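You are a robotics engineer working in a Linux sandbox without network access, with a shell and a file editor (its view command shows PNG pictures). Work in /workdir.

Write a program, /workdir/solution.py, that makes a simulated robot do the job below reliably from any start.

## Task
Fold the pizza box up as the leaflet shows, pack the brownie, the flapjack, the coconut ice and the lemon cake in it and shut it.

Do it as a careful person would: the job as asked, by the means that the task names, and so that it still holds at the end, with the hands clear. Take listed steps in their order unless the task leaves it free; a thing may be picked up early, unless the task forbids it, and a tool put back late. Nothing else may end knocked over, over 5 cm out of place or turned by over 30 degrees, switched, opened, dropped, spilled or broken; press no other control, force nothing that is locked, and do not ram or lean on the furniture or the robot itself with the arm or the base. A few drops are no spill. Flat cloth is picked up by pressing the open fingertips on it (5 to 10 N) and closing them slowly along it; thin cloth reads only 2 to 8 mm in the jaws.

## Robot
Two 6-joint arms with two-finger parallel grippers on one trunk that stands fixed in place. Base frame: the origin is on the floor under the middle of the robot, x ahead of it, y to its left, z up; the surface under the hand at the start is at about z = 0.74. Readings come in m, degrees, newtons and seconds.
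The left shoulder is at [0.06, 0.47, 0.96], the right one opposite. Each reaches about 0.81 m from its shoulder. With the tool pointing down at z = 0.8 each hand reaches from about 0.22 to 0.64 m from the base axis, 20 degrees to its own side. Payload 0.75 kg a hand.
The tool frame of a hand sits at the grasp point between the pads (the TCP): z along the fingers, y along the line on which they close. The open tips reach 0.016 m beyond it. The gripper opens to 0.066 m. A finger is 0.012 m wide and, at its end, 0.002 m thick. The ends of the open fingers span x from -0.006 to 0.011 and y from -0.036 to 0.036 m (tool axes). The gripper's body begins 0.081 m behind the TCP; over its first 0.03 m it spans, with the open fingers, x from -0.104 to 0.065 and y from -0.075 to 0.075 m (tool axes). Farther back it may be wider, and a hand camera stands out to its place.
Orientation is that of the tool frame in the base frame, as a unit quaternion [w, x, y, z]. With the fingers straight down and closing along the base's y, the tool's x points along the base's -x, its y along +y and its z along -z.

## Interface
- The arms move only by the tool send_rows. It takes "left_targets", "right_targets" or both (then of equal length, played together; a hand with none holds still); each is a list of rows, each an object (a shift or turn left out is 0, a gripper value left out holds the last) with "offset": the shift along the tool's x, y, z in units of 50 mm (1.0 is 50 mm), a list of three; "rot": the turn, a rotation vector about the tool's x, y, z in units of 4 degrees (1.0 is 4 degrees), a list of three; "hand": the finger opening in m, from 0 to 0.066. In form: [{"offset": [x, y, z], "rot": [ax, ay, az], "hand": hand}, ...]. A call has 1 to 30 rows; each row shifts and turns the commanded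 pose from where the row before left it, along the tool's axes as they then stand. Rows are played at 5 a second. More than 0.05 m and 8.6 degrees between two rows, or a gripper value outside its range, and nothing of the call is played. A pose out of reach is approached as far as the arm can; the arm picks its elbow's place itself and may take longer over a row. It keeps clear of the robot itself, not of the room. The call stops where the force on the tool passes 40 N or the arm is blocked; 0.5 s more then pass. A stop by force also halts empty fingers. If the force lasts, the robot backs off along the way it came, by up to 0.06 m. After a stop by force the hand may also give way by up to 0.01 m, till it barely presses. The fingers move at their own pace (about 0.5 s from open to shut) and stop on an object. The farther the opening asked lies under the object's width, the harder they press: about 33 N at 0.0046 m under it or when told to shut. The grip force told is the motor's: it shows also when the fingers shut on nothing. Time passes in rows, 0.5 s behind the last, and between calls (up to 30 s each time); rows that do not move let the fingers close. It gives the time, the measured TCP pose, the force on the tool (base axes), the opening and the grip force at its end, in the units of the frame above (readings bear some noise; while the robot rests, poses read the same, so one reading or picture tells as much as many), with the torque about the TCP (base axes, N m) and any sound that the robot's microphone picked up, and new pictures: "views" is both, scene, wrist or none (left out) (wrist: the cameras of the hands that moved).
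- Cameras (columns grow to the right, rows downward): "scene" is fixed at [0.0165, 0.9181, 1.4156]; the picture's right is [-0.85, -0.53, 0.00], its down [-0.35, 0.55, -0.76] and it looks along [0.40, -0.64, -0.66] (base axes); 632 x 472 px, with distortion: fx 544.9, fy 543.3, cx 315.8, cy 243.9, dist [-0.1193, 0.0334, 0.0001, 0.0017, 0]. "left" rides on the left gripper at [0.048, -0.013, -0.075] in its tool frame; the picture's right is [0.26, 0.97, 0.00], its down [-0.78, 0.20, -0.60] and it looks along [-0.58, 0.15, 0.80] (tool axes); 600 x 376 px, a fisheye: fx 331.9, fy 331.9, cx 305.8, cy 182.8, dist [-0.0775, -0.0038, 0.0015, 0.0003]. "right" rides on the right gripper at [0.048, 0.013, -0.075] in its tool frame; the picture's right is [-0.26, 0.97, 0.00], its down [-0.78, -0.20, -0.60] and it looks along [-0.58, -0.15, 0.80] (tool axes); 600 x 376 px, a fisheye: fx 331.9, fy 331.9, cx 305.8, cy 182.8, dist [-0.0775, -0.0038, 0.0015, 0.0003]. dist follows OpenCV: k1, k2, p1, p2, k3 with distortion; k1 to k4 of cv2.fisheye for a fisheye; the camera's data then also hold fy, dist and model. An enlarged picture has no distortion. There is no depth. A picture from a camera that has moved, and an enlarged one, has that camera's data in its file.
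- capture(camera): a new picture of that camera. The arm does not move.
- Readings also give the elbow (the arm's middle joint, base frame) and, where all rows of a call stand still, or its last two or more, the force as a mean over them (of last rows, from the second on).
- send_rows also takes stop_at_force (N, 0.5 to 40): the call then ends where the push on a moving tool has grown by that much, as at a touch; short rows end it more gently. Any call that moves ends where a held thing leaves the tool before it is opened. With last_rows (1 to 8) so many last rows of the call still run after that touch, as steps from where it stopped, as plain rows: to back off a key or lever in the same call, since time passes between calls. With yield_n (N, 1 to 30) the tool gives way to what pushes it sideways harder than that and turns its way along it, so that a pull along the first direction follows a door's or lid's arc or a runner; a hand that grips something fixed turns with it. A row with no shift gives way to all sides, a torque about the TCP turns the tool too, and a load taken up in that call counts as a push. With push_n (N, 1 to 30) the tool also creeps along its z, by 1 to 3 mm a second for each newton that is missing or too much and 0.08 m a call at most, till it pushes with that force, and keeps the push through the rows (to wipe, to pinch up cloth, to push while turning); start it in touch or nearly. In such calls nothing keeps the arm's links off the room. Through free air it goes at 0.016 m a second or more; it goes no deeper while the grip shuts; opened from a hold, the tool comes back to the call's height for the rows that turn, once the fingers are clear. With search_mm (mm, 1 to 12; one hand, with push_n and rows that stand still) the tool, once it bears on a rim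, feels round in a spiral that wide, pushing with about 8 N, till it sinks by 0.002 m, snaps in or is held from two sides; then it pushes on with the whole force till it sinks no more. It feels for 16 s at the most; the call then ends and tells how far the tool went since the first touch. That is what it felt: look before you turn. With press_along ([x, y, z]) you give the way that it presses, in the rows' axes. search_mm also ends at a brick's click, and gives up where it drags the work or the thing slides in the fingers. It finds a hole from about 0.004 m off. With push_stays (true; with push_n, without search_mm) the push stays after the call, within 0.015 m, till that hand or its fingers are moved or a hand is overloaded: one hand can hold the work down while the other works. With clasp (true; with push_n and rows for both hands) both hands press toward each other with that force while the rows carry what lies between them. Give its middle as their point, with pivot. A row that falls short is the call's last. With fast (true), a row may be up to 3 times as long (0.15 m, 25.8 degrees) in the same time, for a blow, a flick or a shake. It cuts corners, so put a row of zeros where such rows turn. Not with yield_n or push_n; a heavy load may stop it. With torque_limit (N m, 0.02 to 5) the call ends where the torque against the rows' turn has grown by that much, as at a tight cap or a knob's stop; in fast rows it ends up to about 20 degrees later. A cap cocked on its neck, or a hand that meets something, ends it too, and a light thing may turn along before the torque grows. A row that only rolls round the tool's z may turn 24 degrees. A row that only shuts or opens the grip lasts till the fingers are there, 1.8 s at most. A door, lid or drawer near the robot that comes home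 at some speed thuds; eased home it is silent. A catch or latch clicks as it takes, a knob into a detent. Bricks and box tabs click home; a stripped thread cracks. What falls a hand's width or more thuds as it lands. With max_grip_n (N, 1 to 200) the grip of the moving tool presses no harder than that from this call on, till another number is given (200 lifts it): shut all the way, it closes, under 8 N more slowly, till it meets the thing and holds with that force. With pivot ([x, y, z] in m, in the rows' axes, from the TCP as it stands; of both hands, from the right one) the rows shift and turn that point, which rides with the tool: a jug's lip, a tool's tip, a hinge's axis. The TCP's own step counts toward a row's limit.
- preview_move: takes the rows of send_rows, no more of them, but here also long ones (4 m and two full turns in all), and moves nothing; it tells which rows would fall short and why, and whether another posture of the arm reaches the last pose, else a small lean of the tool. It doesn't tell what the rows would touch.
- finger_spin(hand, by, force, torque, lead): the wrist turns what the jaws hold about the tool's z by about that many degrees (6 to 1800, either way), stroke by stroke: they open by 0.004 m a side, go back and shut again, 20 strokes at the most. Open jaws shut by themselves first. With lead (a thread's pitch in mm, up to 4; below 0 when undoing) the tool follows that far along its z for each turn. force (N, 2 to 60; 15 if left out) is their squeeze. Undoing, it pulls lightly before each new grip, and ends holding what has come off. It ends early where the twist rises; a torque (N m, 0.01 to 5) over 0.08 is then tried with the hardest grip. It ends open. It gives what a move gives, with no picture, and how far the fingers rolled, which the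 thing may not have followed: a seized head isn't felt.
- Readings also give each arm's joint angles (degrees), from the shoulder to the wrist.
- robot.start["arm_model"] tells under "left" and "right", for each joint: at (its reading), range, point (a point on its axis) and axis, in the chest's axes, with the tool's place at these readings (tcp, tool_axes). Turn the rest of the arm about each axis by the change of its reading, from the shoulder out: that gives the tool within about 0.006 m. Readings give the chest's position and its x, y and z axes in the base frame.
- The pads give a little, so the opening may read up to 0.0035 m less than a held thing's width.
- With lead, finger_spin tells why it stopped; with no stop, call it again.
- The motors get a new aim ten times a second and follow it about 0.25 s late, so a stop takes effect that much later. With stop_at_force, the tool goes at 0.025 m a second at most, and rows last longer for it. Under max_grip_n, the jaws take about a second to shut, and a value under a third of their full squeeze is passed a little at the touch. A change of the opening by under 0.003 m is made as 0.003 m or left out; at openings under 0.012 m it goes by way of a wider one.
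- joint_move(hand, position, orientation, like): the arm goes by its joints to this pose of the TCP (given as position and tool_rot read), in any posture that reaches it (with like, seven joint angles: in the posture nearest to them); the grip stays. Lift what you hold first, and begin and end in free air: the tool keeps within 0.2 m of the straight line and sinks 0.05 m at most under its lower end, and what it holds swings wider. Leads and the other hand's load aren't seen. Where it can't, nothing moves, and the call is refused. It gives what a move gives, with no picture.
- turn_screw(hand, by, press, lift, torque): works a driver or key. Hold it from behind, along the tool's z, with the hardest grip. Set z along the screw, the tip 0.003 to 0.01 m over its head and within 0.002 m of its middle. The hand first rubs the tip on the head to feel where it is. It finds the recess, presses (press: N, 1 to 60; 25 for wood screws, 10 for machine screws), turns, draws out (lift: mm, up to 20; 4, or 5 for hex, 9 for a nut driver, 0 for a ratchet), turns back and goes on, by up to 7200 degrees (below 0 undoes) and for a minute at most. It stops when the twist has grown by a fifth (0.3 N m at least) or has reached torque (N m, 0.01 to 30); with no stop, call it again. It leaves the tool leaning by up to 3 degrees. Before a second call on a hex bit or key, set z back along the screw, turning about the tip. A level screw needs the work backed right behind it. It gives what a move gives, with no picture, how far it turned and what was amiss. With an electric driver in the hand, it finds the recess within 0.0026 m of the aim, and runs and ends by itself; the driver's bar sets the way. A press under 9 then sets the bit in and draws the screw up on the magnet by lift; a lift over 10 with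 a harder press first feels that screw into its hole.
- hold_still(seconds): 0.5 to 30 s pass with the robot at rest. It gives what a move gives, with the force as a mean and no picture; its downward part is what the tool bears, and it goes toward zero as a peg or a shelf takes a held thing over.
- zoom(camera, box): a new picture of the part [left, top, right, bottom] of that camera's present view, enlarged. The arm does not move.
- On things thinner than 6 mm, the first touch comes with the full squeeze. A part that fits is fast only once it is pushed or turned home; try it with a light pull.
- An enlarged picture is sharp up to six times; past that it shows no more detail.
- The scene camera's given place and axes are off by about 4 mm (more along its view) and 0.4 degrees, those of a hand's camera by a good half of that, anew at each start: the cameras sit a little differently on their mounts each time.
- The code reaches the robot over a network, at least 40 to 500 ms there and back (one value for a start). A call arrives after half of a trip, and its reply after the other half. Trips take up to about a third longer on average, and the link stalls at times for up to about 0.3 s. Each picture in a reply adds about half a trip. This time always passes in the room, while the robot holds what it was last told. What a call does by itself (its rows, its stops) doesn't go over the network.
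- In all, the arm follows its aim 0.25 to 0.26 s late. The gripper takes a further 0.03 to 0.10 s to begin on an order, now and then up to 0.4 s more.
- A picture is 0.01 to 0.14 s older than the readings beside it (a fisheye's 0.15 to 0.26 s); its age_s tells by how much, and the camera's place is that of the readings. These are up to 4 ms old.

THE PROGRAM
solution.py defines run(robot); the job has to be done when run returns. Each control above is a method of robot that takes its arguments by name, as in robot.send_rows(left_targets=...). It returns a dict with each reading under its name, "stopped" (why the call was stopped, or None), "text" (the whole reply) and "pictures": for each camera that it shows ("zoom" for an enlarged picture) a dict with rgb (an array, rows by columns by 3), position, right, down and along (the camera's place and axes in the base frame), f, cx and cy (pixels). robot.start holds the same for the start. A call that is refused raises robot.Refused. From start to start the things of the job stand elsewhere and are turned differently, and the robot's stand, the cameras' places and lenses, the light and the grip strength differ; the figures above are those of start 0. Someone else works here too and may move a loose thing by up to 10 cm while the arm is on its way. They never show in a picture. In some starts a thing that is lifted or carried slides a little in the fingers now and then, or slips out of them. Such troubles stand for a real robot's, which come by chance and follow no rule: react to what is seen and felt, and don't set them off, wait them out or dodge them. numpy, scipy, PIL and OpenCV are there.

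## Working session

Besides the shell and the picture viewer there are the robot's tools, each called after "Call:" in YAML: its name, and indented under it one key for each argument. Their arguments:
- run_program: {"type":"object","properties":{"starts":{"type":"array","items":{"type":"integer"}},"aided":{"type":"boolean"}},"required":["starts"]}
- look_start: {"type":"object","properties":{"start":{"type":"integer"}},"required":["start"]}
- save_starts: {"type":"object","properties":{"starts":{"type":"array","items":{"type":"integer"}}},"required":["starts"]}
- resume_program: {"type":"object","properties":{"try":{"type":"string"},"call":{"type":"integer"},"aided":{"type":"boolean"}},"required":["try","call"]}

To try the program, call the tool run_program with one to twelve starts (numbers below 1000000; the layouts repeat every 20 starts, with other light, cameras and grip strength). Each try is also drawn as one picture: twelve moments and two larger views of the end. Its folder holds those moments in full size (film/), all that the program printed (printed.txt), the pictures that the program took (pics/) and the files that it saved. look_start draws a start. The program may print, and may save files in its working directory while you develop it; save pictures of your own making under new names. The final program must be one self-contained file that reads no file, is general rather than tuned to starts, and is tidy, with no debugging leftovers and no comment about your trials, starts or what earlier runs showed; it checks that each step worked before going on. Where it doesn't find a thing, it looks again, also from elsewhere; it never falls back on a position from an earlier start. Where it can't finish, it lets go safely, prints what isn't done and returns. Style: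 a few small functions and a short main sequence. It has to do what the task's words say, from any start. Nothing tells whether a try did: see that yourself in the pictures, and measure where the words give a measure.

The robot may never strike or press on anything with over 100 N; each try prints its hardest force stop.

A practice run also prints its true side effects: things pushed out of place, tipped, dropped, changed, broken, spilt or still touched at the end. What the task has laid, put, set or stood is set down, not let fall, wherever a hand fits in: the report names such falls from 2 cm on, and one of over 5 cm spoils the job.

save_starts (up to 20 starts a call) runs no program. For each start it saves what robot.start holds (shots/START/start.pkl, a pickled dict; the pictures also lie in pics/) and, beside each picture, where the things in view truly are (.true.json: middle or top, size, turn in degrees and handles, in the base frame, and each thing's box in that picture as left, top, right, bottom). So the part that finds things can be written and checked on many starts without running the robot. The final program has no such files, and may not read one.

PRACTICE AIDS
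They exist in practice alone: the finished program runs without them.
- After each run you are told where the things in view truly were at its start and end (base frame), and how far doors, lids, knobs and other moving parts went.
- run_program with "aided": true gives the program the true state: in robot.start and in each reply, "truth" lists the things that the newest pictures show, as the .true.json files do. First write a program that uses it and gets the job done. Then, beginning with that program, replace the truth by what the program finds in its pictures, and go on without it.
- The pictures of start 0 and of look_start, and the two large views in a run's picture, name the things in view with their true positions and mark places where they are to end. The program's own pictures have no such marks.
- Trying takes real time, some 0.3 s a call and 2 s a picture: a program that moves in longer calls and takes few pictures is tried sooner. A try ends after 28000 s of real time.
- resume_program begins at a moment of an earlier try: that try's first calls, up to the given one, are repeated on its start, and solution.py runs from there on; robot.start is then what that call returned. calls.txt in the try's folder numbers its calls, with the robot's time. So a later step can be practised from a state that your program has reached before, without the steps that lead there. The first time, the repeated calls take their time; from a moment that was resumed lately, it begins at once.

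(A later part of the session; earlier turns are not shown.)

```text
truly, at the start (base frame, m): pizza box middle [0.361, 0.29, 0.741], turned -7.0 degrees; brownie middle [0.432, -0.156, 0.759], turned -169.0 degrees; pizza box inside top [0.362, 0.291, 0.743], turned -7.0 degrees; flapjack middle [0.516, -0.14, 0.759], turned -168.0 degrees; coconut ice middle [0.412, -0.058, 0.759], turned -165.0 degrees; lemon cake middle [0.497, -0.041, 0.759], turned -169.0 degrees; pizza box wall top middle [0.344, 0.145, 0.741], turned to -0.0 degrees (shut 90.0, open 0.0); pizza box front wall middle [0.348, 0.173, 0.741], turned to -0.0 degrees (shut 90.0, open 0.0); pizza box inner wall middle [0.341, 0.116, 0.741], turned to 0.0 degrees (shut 90.0, open 0.0); square cake slab middle [0.464, -0.099, 0.744], turned -169.0 degrees; pizza box left front ear middle [0.236, 0.186, 0.741], turned to -0.0 degrees (shut 90.0, open 0.0); pizza box right front ear middle [0.459, 0.16, 0.741], turned to -0.0 degrees (shut 90.0, open 0.0); pizza box left side middle [0.25, 0.303, 0.741], turned to 0.0 degrees (shut 90.0, open 0.0); pizza box right side middle [0.473, 0.276, 0.741], turned to 0.0 degrees (shut 90.0, open 0.0); pizza box back wall middle [0.375, 0.406, 0.741], turned to -0.0 degrees (shut 90.0, open 0.0); pizza box left back ear middle [0.264, 0.419, 0.741], turned to 0.0 degrees (shut 90.0, open 0.0)
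truly, at the end (base frame, m): pizza box middle [0.381, 0.148, 0.742], turned 0.0 degrees; brownie middle [0.432, -0.156, 0.759], turned -169.0 degrees; pizza box inside top [0.381, 0.15, 0.743], turned 0.0 degrees; flapjack middle [0.516, -0.14, 0.759], turned -168.0 degrees; coconut ice middle [0.412, -0.058, 0.759], turned -165.0 degrees; lemon cake middle [0.497, -0.041, 0.759], turned -169.0 degrees; pizza box left lid wing middle [0.279, 0.38, 0.742], turned to 0.1 degrees (shut 90.0, open 0.0); pizza box lid middle [0.381, 0.377, 0.741], turned to 0.1 degrees (shut 90.0, open 0.0); pizza box lid flap middle [0.38, 0.484, 0.742], turned to 0.0 degrees (shut 90.0, open 0.0); pizza box left back ear middle [0.322, 0.232, 0.768], turned to 96.7 degrees (shut 90.0, open 0.0); feeding bottle middle [0.49, -0.58, 0.793], turned -90.0 degrees; pizza box back wall middle [0.381, 0.265, 0.742], turned to -0.1 degrees (shut 90.0, open 0.0); pizza box right lid wing middle [0.483, 0.381, 0.742], turned to 0.1 degrees (shut 90.0, open 0.0); pizza box right back ear middle [0.439, 0.233, 0.767], turned to 96.7 degrees (shut 90.0, open 0.0); pizza box left side middle [0.294, 0.148, 0.767], turned to 88.8 degrees (shut 90.0, open 0.0); feeding bottle middle [0.49, -0.67, 0.793], turned -110.0 degrees
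truly, parts that move: pizza box wall top turns from 90 (shut) to 0 (open) degrees: -0 at the start, -0.2 to 79.9 on the way, 78.1 at the end; pizza box front wall turns from 90 (shut) to 0 (open) degrees: -0 at the start, -1.5 to 94.8 on the way, 89.6 at the end; pizza box inner wall turns from 90 (shut) to 0 (open) degrees: 0 at the start, -0.2 to 147.5 on the way, 101 at the end; pizza box left front ear turns from 90 (shut) to 0 (open) degrees: -0 at the start, -6 to 140.9 on the way, 89.6 at the end; pizza box right front ear turns from 90 (shut) to 0 (open) degrees: -0 at the start, -1.9 to 142 on the way, 89.6 at the end; pizza box left side turns from 90 (shut) to 0 (open) degrees: 0 at the start, 0 to 133.3 on the way, 88.8 at the end; pizza box right side turns from 90 (shut) to 0 (open) degrees: 0 at the start, 0 to 134.4 on the way, 89.2 at the end; pizza box back wall turns from 90 (shut) to 0 (open) degrees: -0 at the start, -1.7 to 0.2 on the way, -0.1 at the end

start 8: the program ran to its end; ended at 1439 s after 934 calls; force stops 0; side effects: none; picture: runs/068_start8/film.png
truly, at the start (base frame, m): pizza box middle [0.421, 0.142, 0.741], turned 13.0 degrees; brownie middle [0.452, -0.242, 0.759], turned 157.0 degrees; pizza box inside top [0.421, 0.144, 0.743], turned 13.0 degrees; flapjack middle [0.531, -0.275, 0.759], turned 158.0 degrees; coconut ice middle [0.49, -0.15, 0.759], turned 161.0 degrees; lemon cake middle [0.57, -0.183, 0.759], turned 157.0 degrees; square cake slab middle [0.511, -0.212, 0.744], turned 157.0 degrees; pizza box left side middle [0.312, 0.116, 0.741], turned to 0.0 degrees (shut 90.0, open 0.0); pizza box left back ear middle [0.286, 0.23, 0.741], turned to 0.0 degrees (shut 90.0, open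 0.0); pizza box inner wall middle [0.461, -0.028, 0.741], turned to 0.0 degrees (shut 90.0, open 0.0); pizza box left front ear middle [0.339, 0.002, 0.741], turned to -0.0 degrees (shut 90.0, open 0.0); pizza box back wall middle [0.395, 0.256, 0.741], turned to -0.0 degrees (shut 90.0, open 0.0); pizza box wall top middle [0.454, 0.0, 0.741], turned to -0.0 degrees (shut 90.0, open 0.0); pizza box front wall middle [0.448, 0.028, 0.741], turned to -0.0 degrees (shut 90.0, open 0.0); pizza box right side middle [0.531, 0.167, 0.741], turned to 0.0 degrees (shut 90.0, open 0.0); pizza box left lid wing middle [0.269, 0.345, 0.741], turned to 0.0 degrees (shut 90.0, open 0.0)
truly, at the end (base frame, m): pizza box middle [0.41, 0.152, 0.742], turned -8.0 degrees; brownie middle [0.452, -0.242, 0.759], turned 157.0 degrees; pizza box inside top [0.41, 0.153, 0.743], turned -8.0 degrees; flapjack middle [0.531, -0.275, 0.759], turned 158.0 degrees; coconut ice middle [0.49, -0.15, 0.759], turned 161.0 degrees; lemon cake middle [0.57, -0.183, 0.759], turned 157.0 degrees; pizza box left lid wing middle [0.358, 0.393, 0.761], turned to 86.8 degrees (shut 90.0, open 0.0); pizza box left back ear middle [0.36, 0.244, 0.771], turned to 96.5 degrees (shut 90.0, open 0.0); pizza box lid flap middle [0.453, 0.475, 0.76], turned to 59.4 degrees (shut 90.0, open 0.0); pizza box lid middle [0.44, 0.379, 0.741], turned to 0.0 degrees (shut 90.0, open 0.0); pizza box back wall middle [0.426, 0.268, 0.742], turned to -0.0 degrees (shut 90.0, open 0.0); pizza box left side middle [0.321, 0.164, 0.767], turned to 81.4 degrees (shut 90.0, open 0.0); pizza box right lid wing middle [0.524, 0.371, 0.761], turned to 85.1 degrees (shut 90.0, open 0.0); pizza box right back ear middle [0.483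, 0.228, 0.771], turned to 97.0 degrees (shut 90.0, open 0.0); square cake slab middle [0.511, -0.212, 0.744], turned 157.0 degrees; pizza box right side middle [0.499, 0.14, 0.767], turned to 81.8 degrees (shut 90.0, open 0.0)
truly, parts that move: pizza box left side turns from 90 (shut) to 0 (open) degrees: 0 at the start, 0 to 137.6 on the way, 81.4 at the end; pizza box left back ear turns from 90 (shut) to 0 (open) degrees: 0 at the start, -6.2 to 163.1 on the way, 96.5 at the end; pizza box inner wall turns from 90 (shut) to 0 (open) degrees: 0 at the start, -0.1 to 147.5 on the way, 83.8 at the end; pizza box left front ear turns from 90 (shut) to 0 (open) degrees: -0 at the start, -6.2 to 142.5 on the way, 80.5 at the end; pizza box back wall turns from 90 (shut) to 0 (open) degrees: -0 at the start, -1 to 0.6 on the way, -0 at the end; pizza box wall top turns from 90 (shut) to 0 (open) degrees: -0 at the start, -0.2 to 13.9 on the way, 1 at the end; pizza box front wall turns from 90 (shut) to 0 (open) degrees: -0 at the start, -1.6 to 90.4 on the way, 50.5 at the end; pizza box right side turns from 90 (shut) to 0 (open) degrees: 0 at the start, 0 to 137.2 on the way, 81.8 at the end

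start 16: the program ran to its end; ended at 1278 s after 783 calls; force stops 0; side effects: none; picture: runs/068_start16/film.png
truly, at the start (base frame, m): pizza box middle [0.255, 0.065, 0.741], turned -6.0 degrees; brownie middle [0.355, -0.319, 0.759], turned -131.0 degrees; pizza box inside top [0.255, 0.067, 0.743], turned -6.0 degrees; flapjack middle [0.411, -0.254, 0.759], turned -130.0 degrees; coconut ice middle [0.279, -0.254, 0.759], turned -127.0 degrees; lemon cake middle [0.336, -0.188, 0.759], turned -131.0 degrees; pizza box right side middle [0.366, 0.053, 0.741], turned to 0.0 degrees (shut 90.0, open 0.0); pizza box right front ear middle [0.354, -0.063, 0.741], turned to -0.0 degrees (shut 90.0, open 0.0); pizza box front wall middle [0.242, -0.051, 0.741], turned to -0.0 degrees (shut 90.0, open 0.0); pizza box right back ear middle [0.379, 0.169, 0.741], turned to 0.0 degrees (shut 90.0, open 0.0); pizza box wall top middle [0.239, -0.08, 0.741], turned to -0.0 degrees (shut 90.0, open 0.0); pizza box inner wall middle [0.236, -0.108, 0.741], turned to 0.0 degrees (shut 90.0, open 0.0); pizza box back wall middle [0.267, 0.182, 0.741], turned to -0.0 degrees (shut 90.0, open 0.0); pizza box left side middle [0.143, 0.078, 0.741], turned to -0.0 degrees (shut 90.0, open 0.0); square cake slab middle [0.345, -0.254, 0.744], turned -131.0 degrees; pizza box left back ear middle [0.156, 0.194, 0.741], turned to 0.0 degrees (shut 90.0, open 0.0)
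truly, at the end (base frame, m): pizza box middle [0.382, 0.107, 0.742], turned 17.0 degrees; brownie middle [0.355, -0.319, 0.759], turned -131.0 degrees; pizza box inside top [0.381, 0.109, 0.743], turned 17.0 degrees; flapjack middle [0.411, -0.254, 0.759], turned -130.0 degrees; coconut ice middle [0.28, -0.254, 0.759], turned -127.0 degrees; lemon cake middle [0.336, -0.188, 0.759], turned -131.0 degrees; square cake slab middle [0.346, -0.254, 0.744], turned -131.0 degrees; pizza box lid flap middle [0.284, 0.429, 0.742], turned to 0.3 degrees (shut 90.0, open 0.0); pizza box right lid wing middle [0.393, 0.354, 0.761], turned to 86.8 degrees (shut 90.0, open 0.0); pizza box lid middle [0.315, 0.327, 0.741], turned to 0.1 degrees (shut 90.0, open 0.0); pizza box left lid wing middle [0.216, 0.3, 0.742], turned to 0.6 degrees (shut 90.0, open 0.0); pizza box back wall middle [0.348, 0.219, 0.742], turned to -0.1 degrees (shut 90.0, open 0.0); pizza box right back ear middle [0.413, 0.205, 0.768], turned to 97.2 degrees (shut 90.0, open 0.0); pizza box left back ear middle [0.301, 0.171, 0.767], turned to 96.9 degrees (shut 90.0, open 0.0); leaflet middle [0.597, 0.265, 0.873], turned -83.0 degrees; feeding bottle middle [0.44, -0.73, 0.793], turned -90.0 degrees
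truly, parts that move: pizza box right side turns from 90 (shut) to 0 (open) degrees: 0 at the start, 0 to 139.9 on the way, 88.9 at the end; pizza box right front ear turns from 90 (shut) to 0 (open) degrees: -0 at the start, -10.9 to 142 on the way, 89.6 at the end; pizza box front wall turns from 90 (shut) to 0 (open) degrees: -0 at the start, -1.7 to 90.6 on the way, 89.6 at the end; pizza box right back ear turns from 90 (shut) to 0 (open) degrees: 0 at the start, -10.9 to 163.3 on the way, 97.2 at the end; pizza box wall top turns from 90 (shut) to 0 (open) degrees: -0 at the start, -0.3 to 80 on the way, 77.8 at the end; pizza box inner wall turns from 90 (shut) to 0 (open) degrees: 0 at the start, -0.2 to 146.3 on the way, 101.2 at the end; pizza box back wall turns from 90 (shut) to 0 (open) degrees: -0 at the start, -1.1 to 0.7 on the way, -0.1 at the end; pizza box left side turns from 90 (shut) to 0 (open) degrees: -0 at the start, -0 to 136.1 on the way, 89.2 at the end

start 19: the program ran to its end; ended at 2041 s after 1181 calls; force stops 1, the hardest at 40 N; side effects: none; picture: runs/068_start19/film.png
truly, at the start (base frame, m): pizza box middle [0.308, 0.185, 0.741], turned 0.0 degrees; brownie middle [0.427, -0.08, 0.759], turned 60.0 degrees; pizza box inside top [0.308, 0.187, 0.743], turned 0.0 degrees; flapjack middle [0.385, -0.155, 0.759], turned 62.0 degrees; coconut ice middle [0.514, -0.129, 0.759], turned 64.0 degrees; lemon cake middle [0.472, -0.204, 0.759], turned 61.0 degrees; pizza box front wall middle [0.308, 0.068, 0.741], turned to -0.0 degrees (shut 90.0, open 0.0); pizza box wall top middle [0.308, 0.039, 0.741], turned to -0.0 degrees (shut 90.0, open 0.0); pizza box right front ear middle [0.42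, 0.068, 0.741], turned to -0.0 degrees (shut 90.0, open 0.0); pizza box inner wall middle [0.308, 0.01, 0.741], turned to 0.0 degrees (shut 90.0, open 0.0); pizza box right side middle [0.42, 0.185, 0.741], turned to 0.0 degrees (shut 90.0, open 0.0); pizza box left front ear middle [0.196, 0.067, 0.741], turned to -0.0 degrees (shut 90.0, open 0.0); pizza box left side middle [0.196, 0.185, 0.741], turned to 0.0 degrees (shut 90.0, open 0.0); pizza box back wall middle [0.308, 0.302, 0.741], turned to -0.0 degrees (shut 90.0, open 0.0); pizza box right back ear middle [0.42, 0.302, 0.741], turned to 0.0 degrees (shut 90.0, open 0.0); pizza box left back ear middle [0.196, 0.302, 0.741], turned to 0.0 degrees (shut 90.0, open 0.0)
truly, at the end (base frame, m): pizza box middle [0.28, 0.013, 0.741], turned -8.0 degrees; pizza box inside top [0.281, 0.015, 0.743], turned -8.0 degrees; feeding bottle middle [0.44, -0.68, 0.793], turned -90.0 degrees; pizza box wall top middle [0.268, -0.074, 0.793], turned to 75.7 degrees (shut 90.0, open 0.0); square cake slab middle [0.45, -0.142, 0.744], turned 61.0 degrees; pizza box front wall middle [0.267, -0.077, 0.767], turned to 89.7 degrees (shut 90.0, open 0.0); pizza box inner wall middle [0.268, -0.071, 0.769], turned to 103.8 degrees (shut 90.0, open 0.0); pizza box back wall middle [0.294, 0.105, 0.767], turned to 87.6 degrees (shut 90.0, open 0.0); feeding bottle middle [0.44, -0.77, 0.793], turned -110.0 degrees
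truly, parts that move: pizza box front wall turns from 90 (shut) to 0 (open) degrees: -0 at the start, -1 to 90.8 on the way, 89.7 at the end; pizza box wall top turns from 90 (shut) to 0 (open) degrees: -0 at the start, -0.2 to 79.8 on the way, 75.7 at the end; pizza box right front ear turns from 90 (shut) to 0 (open) degrees: -0 at the start, -8.1 to 141.4 on the way, 89.6 at the end; pizza box inner wall turns from 90 (shut) to 0 (open) degrees: 0 at the start, -0.3 to 144.6 on the way, 103.8 at the end; pizza box right side turns from 90 (shut) to 0 (open) degrees: 0 at the start, 0 to 138.5 on the way, 90.3 at the end; pizza box left front ear turns from 90 (shut) to 0 (open) degrees: -0 at the start, -6.1 to 141.8 on the way, 89.6 at the end; pizza box left side turns from 90 (shut) to 0 (open) degrees: 0 at the start, 0 to 137.6 on the way, 90.4 at the end; pizza box back wall turns from 90 (shut) to 0 (open) degrees: -0 at the start, -1.1 to 90.7 on the way, 87.6 at the end

start 0: the program ran to its end; ended at 1524 s after 949 calls; force stops 1, the hardest at 41 N; side effects: none; picture: runs/068_start0/film.png
truly, at the start (base frame, m): pizza box middle [0.404, 0.283, 0.741], turned -12.0 degrees; brownie middle [0.478, -0.174, 0.759], turned -91.0 degrees; pizza box inside top [0.404, 0.285, 0.743], turned -12.0 degrees; flapjack middle [0.479, -0.088, 0.759], turned -89.0 degrees; coconut ice middle [0.378, -0.174, 0.759], turned -87.0 degrees; lemon cake middle [0.379, -0.088, 0.759], turned -90.0 degrees; square cake slab middle [0.428, -0.131, 0.744], turned -90.0 degrees; pizza box inner wall middle [0.368, 0.112, 0.741], turned to 0.0 degrees (shut 90.0, open 0.0); pizza box front wall middle [0.38, 0.168, 0.741], turned to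 -0.0 degrees (shut 90.0, open 0.0); pizza box wall top middle [0.374, 0.14, 0.741], turned to -0.0 degrees (shut 90.0, open 0.0); pizza box left front ear middle [0.27, 0.191, 0.741], turned to -0.0 degrees (shut 90.0, open 0.0); pizza box left side middle [0.294, 0.306, 0.741], turned to 0.0 degrees (shut 90.0, open 0.0); pizza box right front ear middle [0.49, 0.146, 0.741], turned to -0.0 degrees (shut 90.0, open 0.0); pizza box right side middle [0.514, 0.261, 0.741], turned to 0.0 degrees (shut 90.0, open 0.0); pizza box back wall middle [0.428, 0.398, 0.741], turned to -0.0 degrees (shut 90.0, open 0.0); pizza box left back ear middle [0.318, 0.42, 0.741], turned to 0.0 degrees (shut 90.0, open 0.0)
truly, at the end (base frame, m): pizza box middle [0.416, 0.125, 0.742], turned -9.0 degrees; brownie middle [0.478, -0.174, 0.759], turned -91.0 degrees; pizza box inside top [0.416, 0.126, 0.743], turned -9.0 degrees; flapjack middle [0.479, -0.088, 0.759], turned -89.0 degrees; coconut ice middle [0.378, -0.174, 0.759], turned -87.0 degrees; lemon cake middle [0.379, -0.088, 0.759], turned -90.0 degrees; pizza box left lid wing middle [0.371, 0.367, 0.761], turned to 85.5 degrees (shut 90.0, open 0.0); pizza box lid flap middle [0.468, 0.447, 0.76], turned to 58.9 degrees (shut 90.0, open 0.0); pizza box left back ear middle [0.368, 0.22, 0.772], turned to 94.3 degrees (shut 90.0, open 0.0); pizza box lid middle [0.453, 0.351, 0.741], turned to 0.0 degrees (shut 90.0, open 0.0); feeding bottle middle [0.49, -0.63, 0.793], turned -90.0 degrees; pizza box back wall middle [0.435, 0.24, 0.742], turned to -0.0 degrees (shut 90.0, open 0.0); pizza box right lid wing middle [0.535, 0.341, 0.761], turned to 87.5 degrees (shut 90.0, open 0.0); pizza box left side middle [0.326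, 0.139, 0.767], turned to 79.7 degrees (shut 90.0, open 0.0); pizza box right back ear middle [0.491, 0.198, 0.771], turned to 96.8 degrees (shut 90.0, open 0.0); square cake slab middle [0.428, -0.131, 0.744], turned -90.0 degrees
truly, parts that move: pizza box inner wall turns from 90 (shut) to 0 (open) degrees: 0 at the start, -0.1 to 155.2 on the way, 92.9 at the end; pizza box front wall turns from 90 (shut) to 0 (open) degrees: -0 at the start, -2.3 to 93.4 on the way, 45.4 at the end; pizza box wall top turns from 90 (shut) to 0 (open) degrees: -0 at the start, -0.2 to 13.8 on the way, 1.2 at the end; pizza box left front ear turns from 90 (shut) to 0 (open) degrees: -0 at the start, -0.1 to 141.7 on the way, 80.6 at the end; pizza box left side turns from 90 (shut) to 0 (open) degrees: 0 at the start, 0 to 134 on the way, 79.7 at the end; pizza box right front ear turns from 90 (shut) to 0 (open) degrees: -0 at the start, -4 to 140.3 on the way, 79.8 at the end; pizza box right side turns from 90 (shut) to 0 (open) degrees: 0 at the start, 0 to 136 on the way, 81.7 at the end; pizza box back wall turns from 90 (shut) to 0 (open) degrees: -0 at the start, -1.7 to 0.6 on the way, -0 at the end

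start 1: the program ran to its end; ended at 1956 s after 962 calls; force stops 2, the hardest at 41 N; side effects: none; picture: runs/068_start1/film.png
truly, at the start (base frame, m): pizza box middle [0.352, 0.281, 0.741], turned -17.0 degrees; brownie middle [0.522, -0.01, 0.759], turned 0.0 degrees; pizza box inside top [0.353, 0.283, 0.743], turned -17.0 degrees; flapjack middle [0.436, -0.011, 0.759], turned 2.0 degrees; coconut ice middle [0.523, -0.11, 0.759], turned 4.0 degrees; lemon cake middle [0.437, -0.111, 0.759], turned 1.0 degrees; square cake slab middle [0.48, -0.061, 0.744], turned 1.0 degrees; pizza box right back ear middle [0.493, 0.361, 0.741], turned to 0.0 degrees (shut 90.0, open 0.0); pizza box back wall middle [0.386, 0.393, 0.741], turned to -0.0 degrees (shut 90.0, open 0.0); pizza box right side middle [0.46, 0.249, 0.741], turned to 0.0 degrees (shut 90.0, open 0.0); leaflet middle [0.671, 0.273, 0.873], turned -89.0 degrees; pizza box right lid wing middle [0.517, 0.475, 0.741], turned to 0.0 degrees (shut 90.0, open 0.0); pizza box inner wall middle [0.302, 0.114, 0.741], turned to 0.0 degrees (shut 90.0, open 0.0); pizza box lid middle [0.418, 0.501, 0.741], turned to 0.0 degrees (shut 90.0, open 0.0); pizza box wall top middle [0.31, 0.141, 0.741], turned to -0.0 degrees (shut 90.0, open 0.0); pizza box right front ear middle [0.426, 0.136, 0.741], turned to -0.0 degrees (shut 90.0, open 0.0)
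truly, at the end (base frame, m): pizza box middle [0.373, 0.175, 0.741], turned -5.0 degrees; brownie middle [0.518, -0.015, 0.759], turned 3.0 degrees; pizza box inside top [0.373, 0.176, 0.743], turned -5.0 degrees; flapjack middle [0.433, -0.02, 0.759], turned 4.0 degrees; coconut ice middle [0.524, -0.115, 0.759], turned 7.0 degrees; lemon cake middle [0.439, -0.12, 0.759], turned 4.0 degrees; pizza box left lid wing middle [0.309, 0.413, 0.761], turned to 88.3 degrees (shut 90.0, open 0.0); feeding bottle middle [0.44, -0.58, 0.793], turned -90.0 degrees; pizza box left back ear middle [0.317, 0.265, 0.772], turned to 96.0 degrees (shut 90.0, open 0.0); pizza box lid flap middle [0.399, 0.5, 0.76], turned to 60.5 degrees (shut 90.0, open 0.0); pizza box lid middle [0.391, 0.403, 0.741], turned to -0.0 degrees (shut 90.0, open 0.0); pizza box back wall middle [0.382, 0.292, 0.741], turned to -0.0 degrees (shut 90.0, open 0.0); pizza box right lid wing middle [0.474, 0.4, 0.761], turned to 87.4 degrees (shut 90.0, open 0.0); pizza box right back ear middle [0.442, 0.254, 0.771], turned to 97.0 degrees (shut 90.0, open 0.0); pizza box left side middle [0.282, 0.182, 0.767], turned to 80.0 degrees (shut 90.0, open 0.0); feeding bottle middle [0.44, -0.67, 0.793], turned -110.0 degrees
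truly, parts that move: pizza box right back ear turns from 90 (shut) to 0 (open) degrees: 0 at the start, -4.3 to 165.2 on the way, 97 at the end; pizza box back wall turns from 90 (shut) to 0 (open) degrees: -0 at the start, -0.8 to 0.3 on the way, -0 at the end; pizza box right side turns from 90 (shut) to 0 (open) degrees: 0 at the start, 0 to 136.7 on the way, 80.8 at the end; pizza box right lid wing turns from 90 (shut) to 0 (open) degrees: 0 at the start, 0 to 152.9 on the way, 87.4 at the end; pizza box inner wall turns from 90 (shut) to 0 (open) degrees: 0 at the start, -0.2 to 144.6 on the way, 83.1 at the end; pizza box lid turns from 90 (shut) to 0 (open) degrees: 0 at the start, -0.1 to 0.1 on the way, -0 at the end; pizza box wall top turns from 90 (shut) to 0 (open) degrees: -0 at the start, -0.2 to 13.9 on the way, 1.1 at the end; pizza box right front ear turns from 90 (shut) to 0 (open) degrees: -0 at the start, -4.3 to 139.5 on the way, 80.4 at the end

start 7: the program ran to its end; ended at 1238 s after 790 calls; force stops 1, the hardest at 40 N; side effects: none; picture: runs/068_start7/film.png
truly, at the start (base frame, m): pizza box middle [0.322, 0.216, 0.741], turned 16.0 degrees; brownie middle [0.452, -0.176, 0.759], turned 170.0 degrees; pizza box inside top [0.321, 0.218, 0.743], turned 16.0 degrees; flapjack middle [0.537, -0.19, 0.759], turned 172.0 degrees; coconut ice middle [0.468, -0.078, 0.759], turned 174.0 degrees; lemon cake middle [0.553, -0.092, 0.759], turned 171.0 degrees; pizza box front wall middle [0.354, 0.104, 0.741], turned to -0.0 degrees (shut 90.0, open 0.0); pizza box left side middle [0.214, 0.185, 0.741], turned to 0.0 degrees (shut 90.0, open 0.0); pizza box wall top middle [0.362, 0.076, 0.741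], turned to -0.0 degrees (shut 90.0, open 0.0); pizza box left front ear middle [0.247, 0.072, 0.741], turned to -0.0 degrees (shut 90.0, open 0.0); pizza box inner wall middle [0.37, 0.049, 0.741], turned to 0.0 degrees (shut 90.0, open 0.0); pizza box right side middle [0.429, 0.248, 0.741], turned to 0.0 degrees (shut 90.0, open 0.0); pizza box right front ear middle [0.462, 0.135, 0.741], turned to -0.0 degrees (shut 90.0, open 0.0); pizza box back wall middle [0.289, 0.329, 0.741], turned to -0.0 degrees (shut 90.0, open 0.0); pizza box left back ear middle [0.181, 0.297, 0.741], turned to 0.0 degrees (shut 90.0, open 0.0); pizza box right back ear middle [0.397, 0.36, 0.741], turned to 0.0 degrees (shut 90.0, open 0.0)
truly, at the end (base frame, m): pizza box middle [0.381, 0.128, 0.742], turned -9.0 degrees; brownie middle [0.452, -0.176, 0.759], turned 170.0 degrees; pizza box inside top [0.382, 0.13, 0.743], turned -9.0 degrees; flapjack middle [0.537, -0.19, 0.759], turned 172.0 degrees; coconut ice middle [0.468, -0.078, 0.759], turned 174.0 degrees; lemon cake middle [0.553, -0.092, 0.759], turned 171.0 degrees; pizza box left lid wing middle [0.332, 0.371, 0.761], turned to 83.3 degrees (shut 90.0, open 0.0); pizza box lid middle [0.415, 0.355, 0.741], turned to 0.1 degrees (shut 90.0, open 0.0); pizza box left back ear middle [0.336, 0.221, 0.768], turned to 96.7 degrees (shut 90.0, open 0.0); pizza box lid flap middle [0.431, 0.461, 0.742], turned to 0.3 degrees (shut 90.0, open 0.0); pizza box right lid wing middle [0.498, 0.346, 0.761], turned to 87.2 degrees (shut 90.0, open 0.0); pizza box back wall middle [0.399, 0.244, 0.742], turned to -0.1 degrees (shut 90.0, open 0.0); feeding bottle middle [0.44, -0.68, 0.793], turned -90.0 degrees; pizza box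 left side middle [0.295, 0.141, 0.767], turned to 89.1 degrees (shut 90.0, open 0.0); pizza box right back ear middle [0.452, 0.203, 0.768], turned to 97.0 degrees (shut 90.0, open 0.0); leaflet middle [0.601, 0.313, 0.873], turned -93.0 degrees
truly, parts that move: pizza box front wall turns from 90 (shut) to 0 (open) degrees: -0 at the start, -2.2 to 94.3 on the way, 89.6 at the end; pizza box left side turns from 90 (shut) to 0 (open) degrees: 0 at the start, 0 to 136.3 on the way, 89.1 at the end; pizza box wall top turns from 90 (shut) to 0 (open) degrees: -0 at the start, -0.4 to 79.7 on the way, 77.7 at the end; pizza box left front ear turns from 90 (shut) to 0 (open) degrees: -0 at the start, -3.8 to 141.4 on the way, 89.6 at the end; pizza box inner wall turns from 90 (shut) to 0 (open) degrees: 0 at the start, 0 to 147.6 on the way, 101.3 at the end; pizza box right side turns from 90 (shut) to 0 (open) degrees: 0 at the start, 0 to 145.6 on the way, 88.7 at the end; pizza box right front ear turns from 90 (shut) to 0 (open) degrees: -0 at the start, -25.7 to 141.4 on the way, 89.6 at the end; pizza box back wall turns from 90 (shut) to 0 (open) degrees: -0 at the start, -0.8 to 0.5 on the way, -0.1 at the end

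start 13: the program ran to its end; ended at 1618 s after 842 calls; force stops 1, the hardest at 40 N; side effects: none; picture: runs/068_start13/film.png
truly, at the start (base frame, m): pizza box middle [0.369, 0.204, 0.741], turned -5.0 degrees; brownie middle [0.419, -0.168, 0.759], turned -9.0 degrees; pizza box inside top [0.369, 0.206, 0.743], turned -5.0 degrees; flapjack middle [0.334, -0.155, 0.759], turned -8.0 degrees; coconut ice middle [0.403, -0.267, 0.759], turned -6.0 degrees; lemon cake middle [0.318, -0.253, 0.759], turned -9.0 degrees; square cake slab middle [0.369, -0.211, 0.744], turned -9.0 degrees; pizza box front wall middle [0.359, 0.087, 0.741], turned to -0.0 degrees (shut 90.0, open 0.0); pizza box left side middle [0.257, 0.214, 0.741], turned to 0.0 degrees (shut 90.0, open 0.0); pizza box left front ear middle [0.247, 0.097, 0.741], turned to -0.0 degrees (shut 90.0, open 0.0); pizza box wall top middle [0.357, 0.058, 0.741], turned to -0.0 degrees (shut 90.0, open 0.0); pizza box inner wall middle [0.354, 0.03, 0.741], turned to 0.0 degrees (shut 90.0, open 0.0); pizza box right side middle [0.481, 0.194, 0.741], turned to 0.0 degrees (shut 90.0, open 0.0); pizza box right front ear middle [0.471, 0.077, 0.741], turned to -0.0 degrees (shut 90.0, open 0.0); pizza box back wall middle [0.379, 0.321, 0.741], turned to -0.0 degrees (shut 90.0, open 0.0); pizza box left back ear middle [0.268, 0.33, 0.741], turned to 0.0 degrees (shut 90.0, open 0.0)
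truly, at the end (base frame, m): pizza box middle [0.427, 0.088, 0.741], turned -8.0 degrees; brownie middle [0.419, -0.168, 0.759], turned -9.0 degrees; pizza box inside top [0.427, 0.089, 0.743], turned -8.0 degrees; flapjack middle [0.334, -0.155, 0.759], turned -8.0 degrees; coconut ice middle [0.403, -0.267, 0.759], turned -6.0 degrees; lemon cake middle [0.318, -0.253, 0.759], turned -9.0 degrees; pizza box left lid wing middle [0.38, 0.33, 0.761], turned to 89.3 degrees (shut 90.0, open 0.0); square cake slab middle [0.369, -0.211, 0.744], turned -9.0 degrees; pizza box lid flap middle [0.476, 0.421, 0.742], turned to 0.3 degrees (shut 90.0, open 0.0); pizza box lid middle [0.461, 0.314, 0.741], turned to -0.0 degrees (shut 90.0, open 0.0); pizza box left back ear middle [0.382, 0.18, 0.767], turned to 96.5 degrees (shut 90.0, open 0.0); pizza box right lid wing middle [0.544, 0.306, 0.761], turned to 85.6 degrees (shut 90.0, open 0.0); pizza box back wall middle [0.444, 0.204, 0.741], turned to 0.0 degrees (shut 90.0, open 0.0); feeding bottle middle [0.49, -0.68, 0.793], turned -90.0 degrees; pizza box left side middle [0.342, 0.1, 0.767], turned to 89.6 degrees (shut 90.0, open 0.0); pizza box right back ear middle [0.498, 0.163, 0.768], turned to 96.6 degrees (shut 90.0, open 0.0)
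truly, parts that move: pizza box front wall turns from 90 (shut) to 0 (open) degrees: -0 at the start, -2.1 to 93.8 on the way, 89.6 at the end; pizza box left side turns from 90 (shut) to 0 (open) degrees: 0 at the start, 0 to 138.6 on the way, 89.6 at the end; pizza box left front ear turns from 90 (shut) to 0 (open) degrees: -0 at the start, -8.8 to 141.7 on the way, 89.6 at the end; pizza box wall top turns from 90 (shut) to 0 (open) degrees: -0 at the start, -0.3 to 79.5 on the way, 77.3 at the end; pizza box inner wall turns from 90 (shut) to 0 (open) degrees: 0 at the start, -0.2 to 146.4 on the way, 101.7 at the end; pizza box right side turns from 90 (shut) to 0 (open) degrees: 0 at the start, 0 to 136.4 on the way, 88.6 at the end; pizza box right front ear turns from 90 (shut) to 0 (open) degrees: -0 at the start, -4 to 141.6 on the way, 89.6 at the end; pizza box back wall turns from 90 (shut) to 0 (open) degrees: -0 at the start, -1.3 to 0.2 on the way, 0 at the end

start 15: the program ran to its end; ended at 1522 s after 980 calls; force stops 3, the hardest at 43 N; side effects: none; picture: runs/068_start15/film.png
truly, at the start (base frame, m): pizza box middle [0.295, 0.323, 0.741], turned -2.0 degrees; brownie middle [0.407, -0.15, 0.759], turned -137.0 degrees; pizza box inside top [0.295, 0.325, 0.743], turned -2.0 degrees; flapjack middle [0.469, -0.091, 0.759], turned -136.0 degrees; coconut ice middle [0.338, -0.077, 0.759], turned -133.0 degrees; lemon cake middle [0.401, -0.018, 0.759], turned -136.0 degrees; leaflet middle [0.628, 0.344, 0.873], turned -98.0 degrees; pizza box right side middle [0.407, 0.32, 0.741], turned to 0.0 degrees (shut 90.0, open 0.0); square cake slab middle [0.404, -0.084, 0.744], turned -137.0 degrees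; pizza box right back ear middle [0.41, 0.437, 0.741], turned to 0.0 degrees (shut 90.0, open 0.0); pizza box right front ear middle [0.404, 0.203, 0.741], turned to -0.0 degrees (shut 90.0, open 0.0); pizza box back wall middle [0.298, 0.44, 0.741], turned to -0.0 degrees (shut 90.0, open 0.0); pizza box front wall middle [0.292, 0.206, 0.741], turned to -0.0 degrees (shut 90.0, open 0.0); pizza box right lid wing middle [0.403, 0.553, 0.741], turned to 0.0 degrees (shut 90.0, open 0.0); pizza box inner wall middle [0.29, 0.149, 0.741], turned to 0.0 degrees (shut 90.0, open 0.0); pizza box wall top middle [0.291, 0.177, 0.741], turned to -0.0 degrees (shut 90.0, open 0.0)
truly, at the end (base frame, m): pizza box middle [0.387, 0.185, 0.742], turned -7.0 degrees; brownie middle [0.407, -0.15, 0.759], turned -137.0 degrees; pizza box inside top [0.387, 0.187, 0.743], turned -7.0 degrees; flapjack middle [0.469, -0.091, 0.759], turned -136.0 degrees; coconut ice middle [0.338, -0.077, 0.759], turned -133.0 degrees; lemon cake middle [0.401, -0.018, 0.759], turned -136.0 degrees; pizza box left lid wing middle [0.336, 0.426, 0.761], turned to 93.1 degrees (shut 90.0, open 0.0); pizza box left back ear middle [0.335, 0.278, 0.772], turned to 96.3 degrees (shut 90.0, open 0.0); feeding bottle middle [0.44, -0.58, 0.793], turned -90.0 degrees; pizza box lid middle [0.415, 0.413, 0.741], turned to 0.0 degrees (shut 90.0, open 0.0); pizza box lid flap middle [0.428, 0.509, 0.76], turned to 60.9 degrees (shut 90.0, open 0.0); pizza box back wall middle [0.401, 0.302, 0.742], turned to -0.0 degrees (shut 90.0, open 0.0); pizza box left side middle [0.296, 0.197, 0.767], turned to 79.9 degrees (shut 90.0, open 0.0); pizza box right back ear middle [0.459, 0.262, 0.771], turned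 to 96.5 degrees (shut 90.0, open 0.0); pizza box right lid wing middle [0.5, 0.405, 0.761], turned to 81.8 degrees (shut 90.0, open 0.0); feeding bottle middle [0.44, -0.67, 0.793], turned -110.0 degrees
truly, parts that move: pizza box right side turns from 90 (shut) to 0 (open) degrees: 0 at the start, 0 to 137.3 on the way, 81.5 at the end; pizza box right back ear turns from 90 (shut) to 0 (open) degrees: 0 at the start, -5.7 to 163.3 on the way, 96.5 at the end; pizza box right front ear turns from 90 (shut) to 0 (open) degrees: -0 at the start, -5.7 to 141 on the way, 80.1 at the end; pizza box back wall turns from 90 (shut) to 0 (open) degrees: -0 at the start, -0.7 to 0.5 on the way, -0 at the end; pizza box front wall turns from 90 (shut) to 0 (open) degrees: -0 at the start, -1.4 to 88.3 on the way, 46.5 at the end; pizza box right lid wing turns from 90 (shut) to 0 (open) degrees: 0 at the start, 0 to 149.3 on the way, 81.8 at the end; pizza box inner wall turns from 90 (shut) to 0 (open) degrees: 0 at the start, 0 to 153.1 on the way, 91.1 at the end; pizza box wall top turns from 90 (shut) to 0 (open) degrees: -0 at the start, -0.3 to 13.9 on the way, 1.1 at the end
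```

```bash
cd /workdir; S=lock_front ./sum.sh 2>&1 | cut -c1-220 | head -150
```

```text
#0
 lock_front: > [328,165,32] [316,180,33] I=93 TROUBLE Trouble('the inner wall is not locked')
 lid: | > [395,114,1] r45 [379,115,0] fw=18(-6) STOPslip STOPslip r101 fw=58 r162 UNSEEN750(130,28) fw=88 UNSEEN753(116,93) | UNSEEN759(129,32) UNSEEN762(186,65) STOP41 r0 UNSEEN790(134,74) > [405,131,-8] r47 nw=21 UNSEE
#1
 lock_front: UNSEEN604(106,151) > [329,183,33] I=84 [320,218,37] > [318,180,33] TROUBLE Trouble('the inner wall is not locked')
 lid: | > [386,162,2] r45 fw=19(-5) r157 fw=88 | UNSEEN813(103,55) UNSEEN816(145,44) STOP41 r0 UNSEEN833(94,48) UNSEEN836(174,31) > UNSEEN849(21,152) [371,179,-6] UNSEEN852(67,152) r68 UNSEEN876(25,90) nw=33 UNSEEN879(11
#2
 lock_front: > [320,178,32] STOPslip [305,189,34] I=86 T=12(-6) F=90 T=59 I=120 NS=88 nf=90 FS=88 ff=90 click, click T=79 I=100 @609
 lid: | > [381,150,1] r28 fw=9 r48 fw=26(-8) r161 fw=84 | STOP41 r0 > r45 nw=19 r93 nw=44 r164 UNSEEN823(143,13) nw=88 UNSEEN829(153,32) nw=88(-12) UNSEEN835(81,48) UNSEEN841(151,3) TROUBLE Trouble('the box is not to be 
#5
 lock_front: e-4,-6,0 > [317,181,31] e1,-6,0 I=88 F=90 T=57 I=121 NS=88 nf=90 FS=88 ff=90 click, click T=78 I=101 @638
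 lid: | > UNSEEN651(153,63) [381,148,0] UNSEEN657(139,59) UNSEEN660(142,30) UNSEEN663(214,47) UNSEEN669(135,40) TROUBLE Trouble('the box is not to be seen clearly')
#7
 lock_front: UNSEEN521(86,178) > [318,176,32] I=83(+4) STOPslip F=90 T=54 I=122 NS=88 nf=90 ff=90 click, click T=78 I=101 @598
 lid: | > [373,138,9] r45 fw=20(-7) r154 fw=87 | > [373,132,-7] STOP40 r0 r45 UNSEEN732(15,184) nw=21 UNSEEN735(47,141) UNSEEN741(171,50) r159 UNSEEN768(91,58) nw=83 UNSEEN774(178,37) UNSEEN780(30,152) nw=83(+21) UNSEEN7
#8
 lock_front: > [357,179,7] STOPslip GUARD514 REFUSED joint_move it found no way there; nothing moved GUARD519 REFUSED joint_move it found no way there; nothing moved [354,192,9] > [360,176,8] GUARD550 STOPslip GUARD557 R
 lid: | r28 fw=10 r87 fw=36 r157 fw=85 | > [407,159,-8] r45 nw=21 STOPslip r82 nw=51 r161 nw=87 | r47 fl=22(+8) r92 fl=42 r111 fl=59(-5) @933
#10
 lock_front: > [320,175,31] [316,189,32] I=84 F=90 T=47(+10) I=122 nf=90 ff=90 click, click T=79 I=100 NS=89 @612
 lid: | > [399,116,-1] r45 fw=18(-5) r98 fw=43 r162 fw=89 | r45 nw=20 r99 nw=37 r162 nw=86 | r47 fl=20(+5) r113 fl=61(-4) @841
 raise_lid: UNSEEN844(125,17) > [349,169,-1] UNSEEN889(23,172) B=38 fl=53(+7) UNSEEN896(129,32) UNSEEN902(51,109) @908
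 pack: > UNSEEN923(112,28) [288,33,-8] UNSEEN929(149,52) UNSEEN932(165,44) cake brow seen 940 374,-148,19,20 e2,-1,2 MOVED brownie [0.329, 0.063, 0.821] [0.327, 0.064, 0.759] 82.0 0 cake brow seen 954 328,63,14,84 e1,-1,
 shut_lid: e2,-5,0 B=91 lid=68 MOVED coconut ice [0.319, 0.009, 0.754] [0.317, -0.003, 0.754] 82.0 0 lid=94(-5) fl=86(-23) nb=90(-5) fb=90 UNSEEN1121(18,55) lid=94(-26) UNSEEN1156(22,61) UNSEEN1192(20,38) TROUBLE Trouble
#13
 lock_front: e-6,2,0 > [329,175,31] STOPslip [327,188,32] I=85 STOPslip [325,201,35] STOPslip F=90 T=55 I=121 nf=90 FS=88 ff=90 click, click T=78 I=101 NS=89 @642
 lid: | > [414,88,7] r45 fw=21(-6) r105 fw=52 r158 fw=86 | > [424,87,-9] r45 nw=22 STOPslip r90 nw=58 r166 UNSEEN820(81,32) nw=89 UNSEEN826(134,13) nw=89(-15) UNSEEN832(79,46) UNSEEN838(147,12) TROUBLE Trouble('the box i
#15
 lock_front: UNSEEN592(143,187) > [317,176,31] I=92 [306,201,34] [309,214,37] > [314,176,32] [305,191,34] TROUBLE Trouble('the inner wall is not locked')
 lid: | > [386,168,8] r45 fw=20(-4) STOPslip r160 fw=86 | > [386,186,-8] r45 nw=23 STOPslip r94 nw=59 r157 nw=83 r164 nw=93(-6) | r47 fl=22(+7) r115 UNSEEN970(46,22) fl=61 @979
#16
 lock_front: UNSEEN592(124,189) > [329,179,31] F=90 T=46(+11) I=125(-4) NS=89 nf=90 ff=90 click, click T=78(+4) I=101 @645
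 lid: | > UNSEEN658(182,28) [382,109,16] UNSEEN664(82,54) r15 UNSEEN700(165,15) fw=3 r45 fw=23 r155 UNSEEN761(182,17) fw=87(-4) UNSEEN767(185,26) UNSEEN773(69,138) UNSEEN779(131,47) TROUBLE Trouble('the box is not to be 
#17
 lock_front: > [324,173,31] I=93 [304,197,34] F=90 T=50(+7) I=122 nf=90 ff=90 click, click T=78 I=101 FS=89 @621
 lid: | > [388,119,0] r45 fw=19(-6) r159 fw=84 | STOP43 r0 r45 nw=20 r97 nw=44 r163 nw=88 | r47 fl=23(+5) r113 fl=60(-4) @844
 raise_lid: > [368,184,-1] UNSEEN888(29,236) B=39 fl=53(+6) @894
 pack: > [290,37,-8] cake brow seen 914 449,-285,19,54 e3,-6,2 MOVED brownie [0.329, 0.069, 0.818] [0.327, 0.068, 0.755] 172.0 3 cake brow seen 928 330,66,14,82 e3,-2,0 cake flap seen 937 503,-218,19,56 e4,-7,2 MOVED fla
 shut_lid: e7,0,0 B=91 lid=70 lid=94(-4) fl=85(-23) NS=90 nb=90(-4) fb=90 UNSEEN1041(11,63) lid=94(-26) UNSEEN1075(8,63) UNSEEN1110(9,63) TROUBLE Trouble('the lid is not shut')
#19
 lock_front: > [317,175,32] STOPslip F=90 T=54 I=121 nf=90 ff=90 click, click T=78 I=101 NS=89 FS=89 @637
 lid: | > [370,139,1] r22 fw=8(-4) r24 r89 fw=46 r157 fw=85 | UNSEEN753(162,47) > [378,161,-8] r45 nw=19 r92 nw=49 r160 nw=87 | r47 fl=22(+6) r106 fl=57 @901
 raise_lid: UNSEEN933(47,198) B=39 fl=50(+5) UNSEEN939(199,23) UNSEEN942(243,45) @945
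 pack: > [280,24,-8] cake brow seen 965 434,-86,19,60 e7,-6,0 MOVED brownie [0.32, 0.051, 0.819] [0.319, 0.049, 0.756] -9.0 0 cake brow seen 978 326,47,14,82 e7,-2,2 UNSEEN982(137,28) UNSEEN988(136,60) cake flap seen 100
 shut_lid: STOP0 B=48 lid=36 B=86(+4) lid=74 lid=94(-5) fl=85(-21) nb=90(-4) fb=90 UNSEEN1116(61,31) lid=94(-26) UNSEEN1151(100,28) TROUBLE Trouble('the lid is not shut')
```

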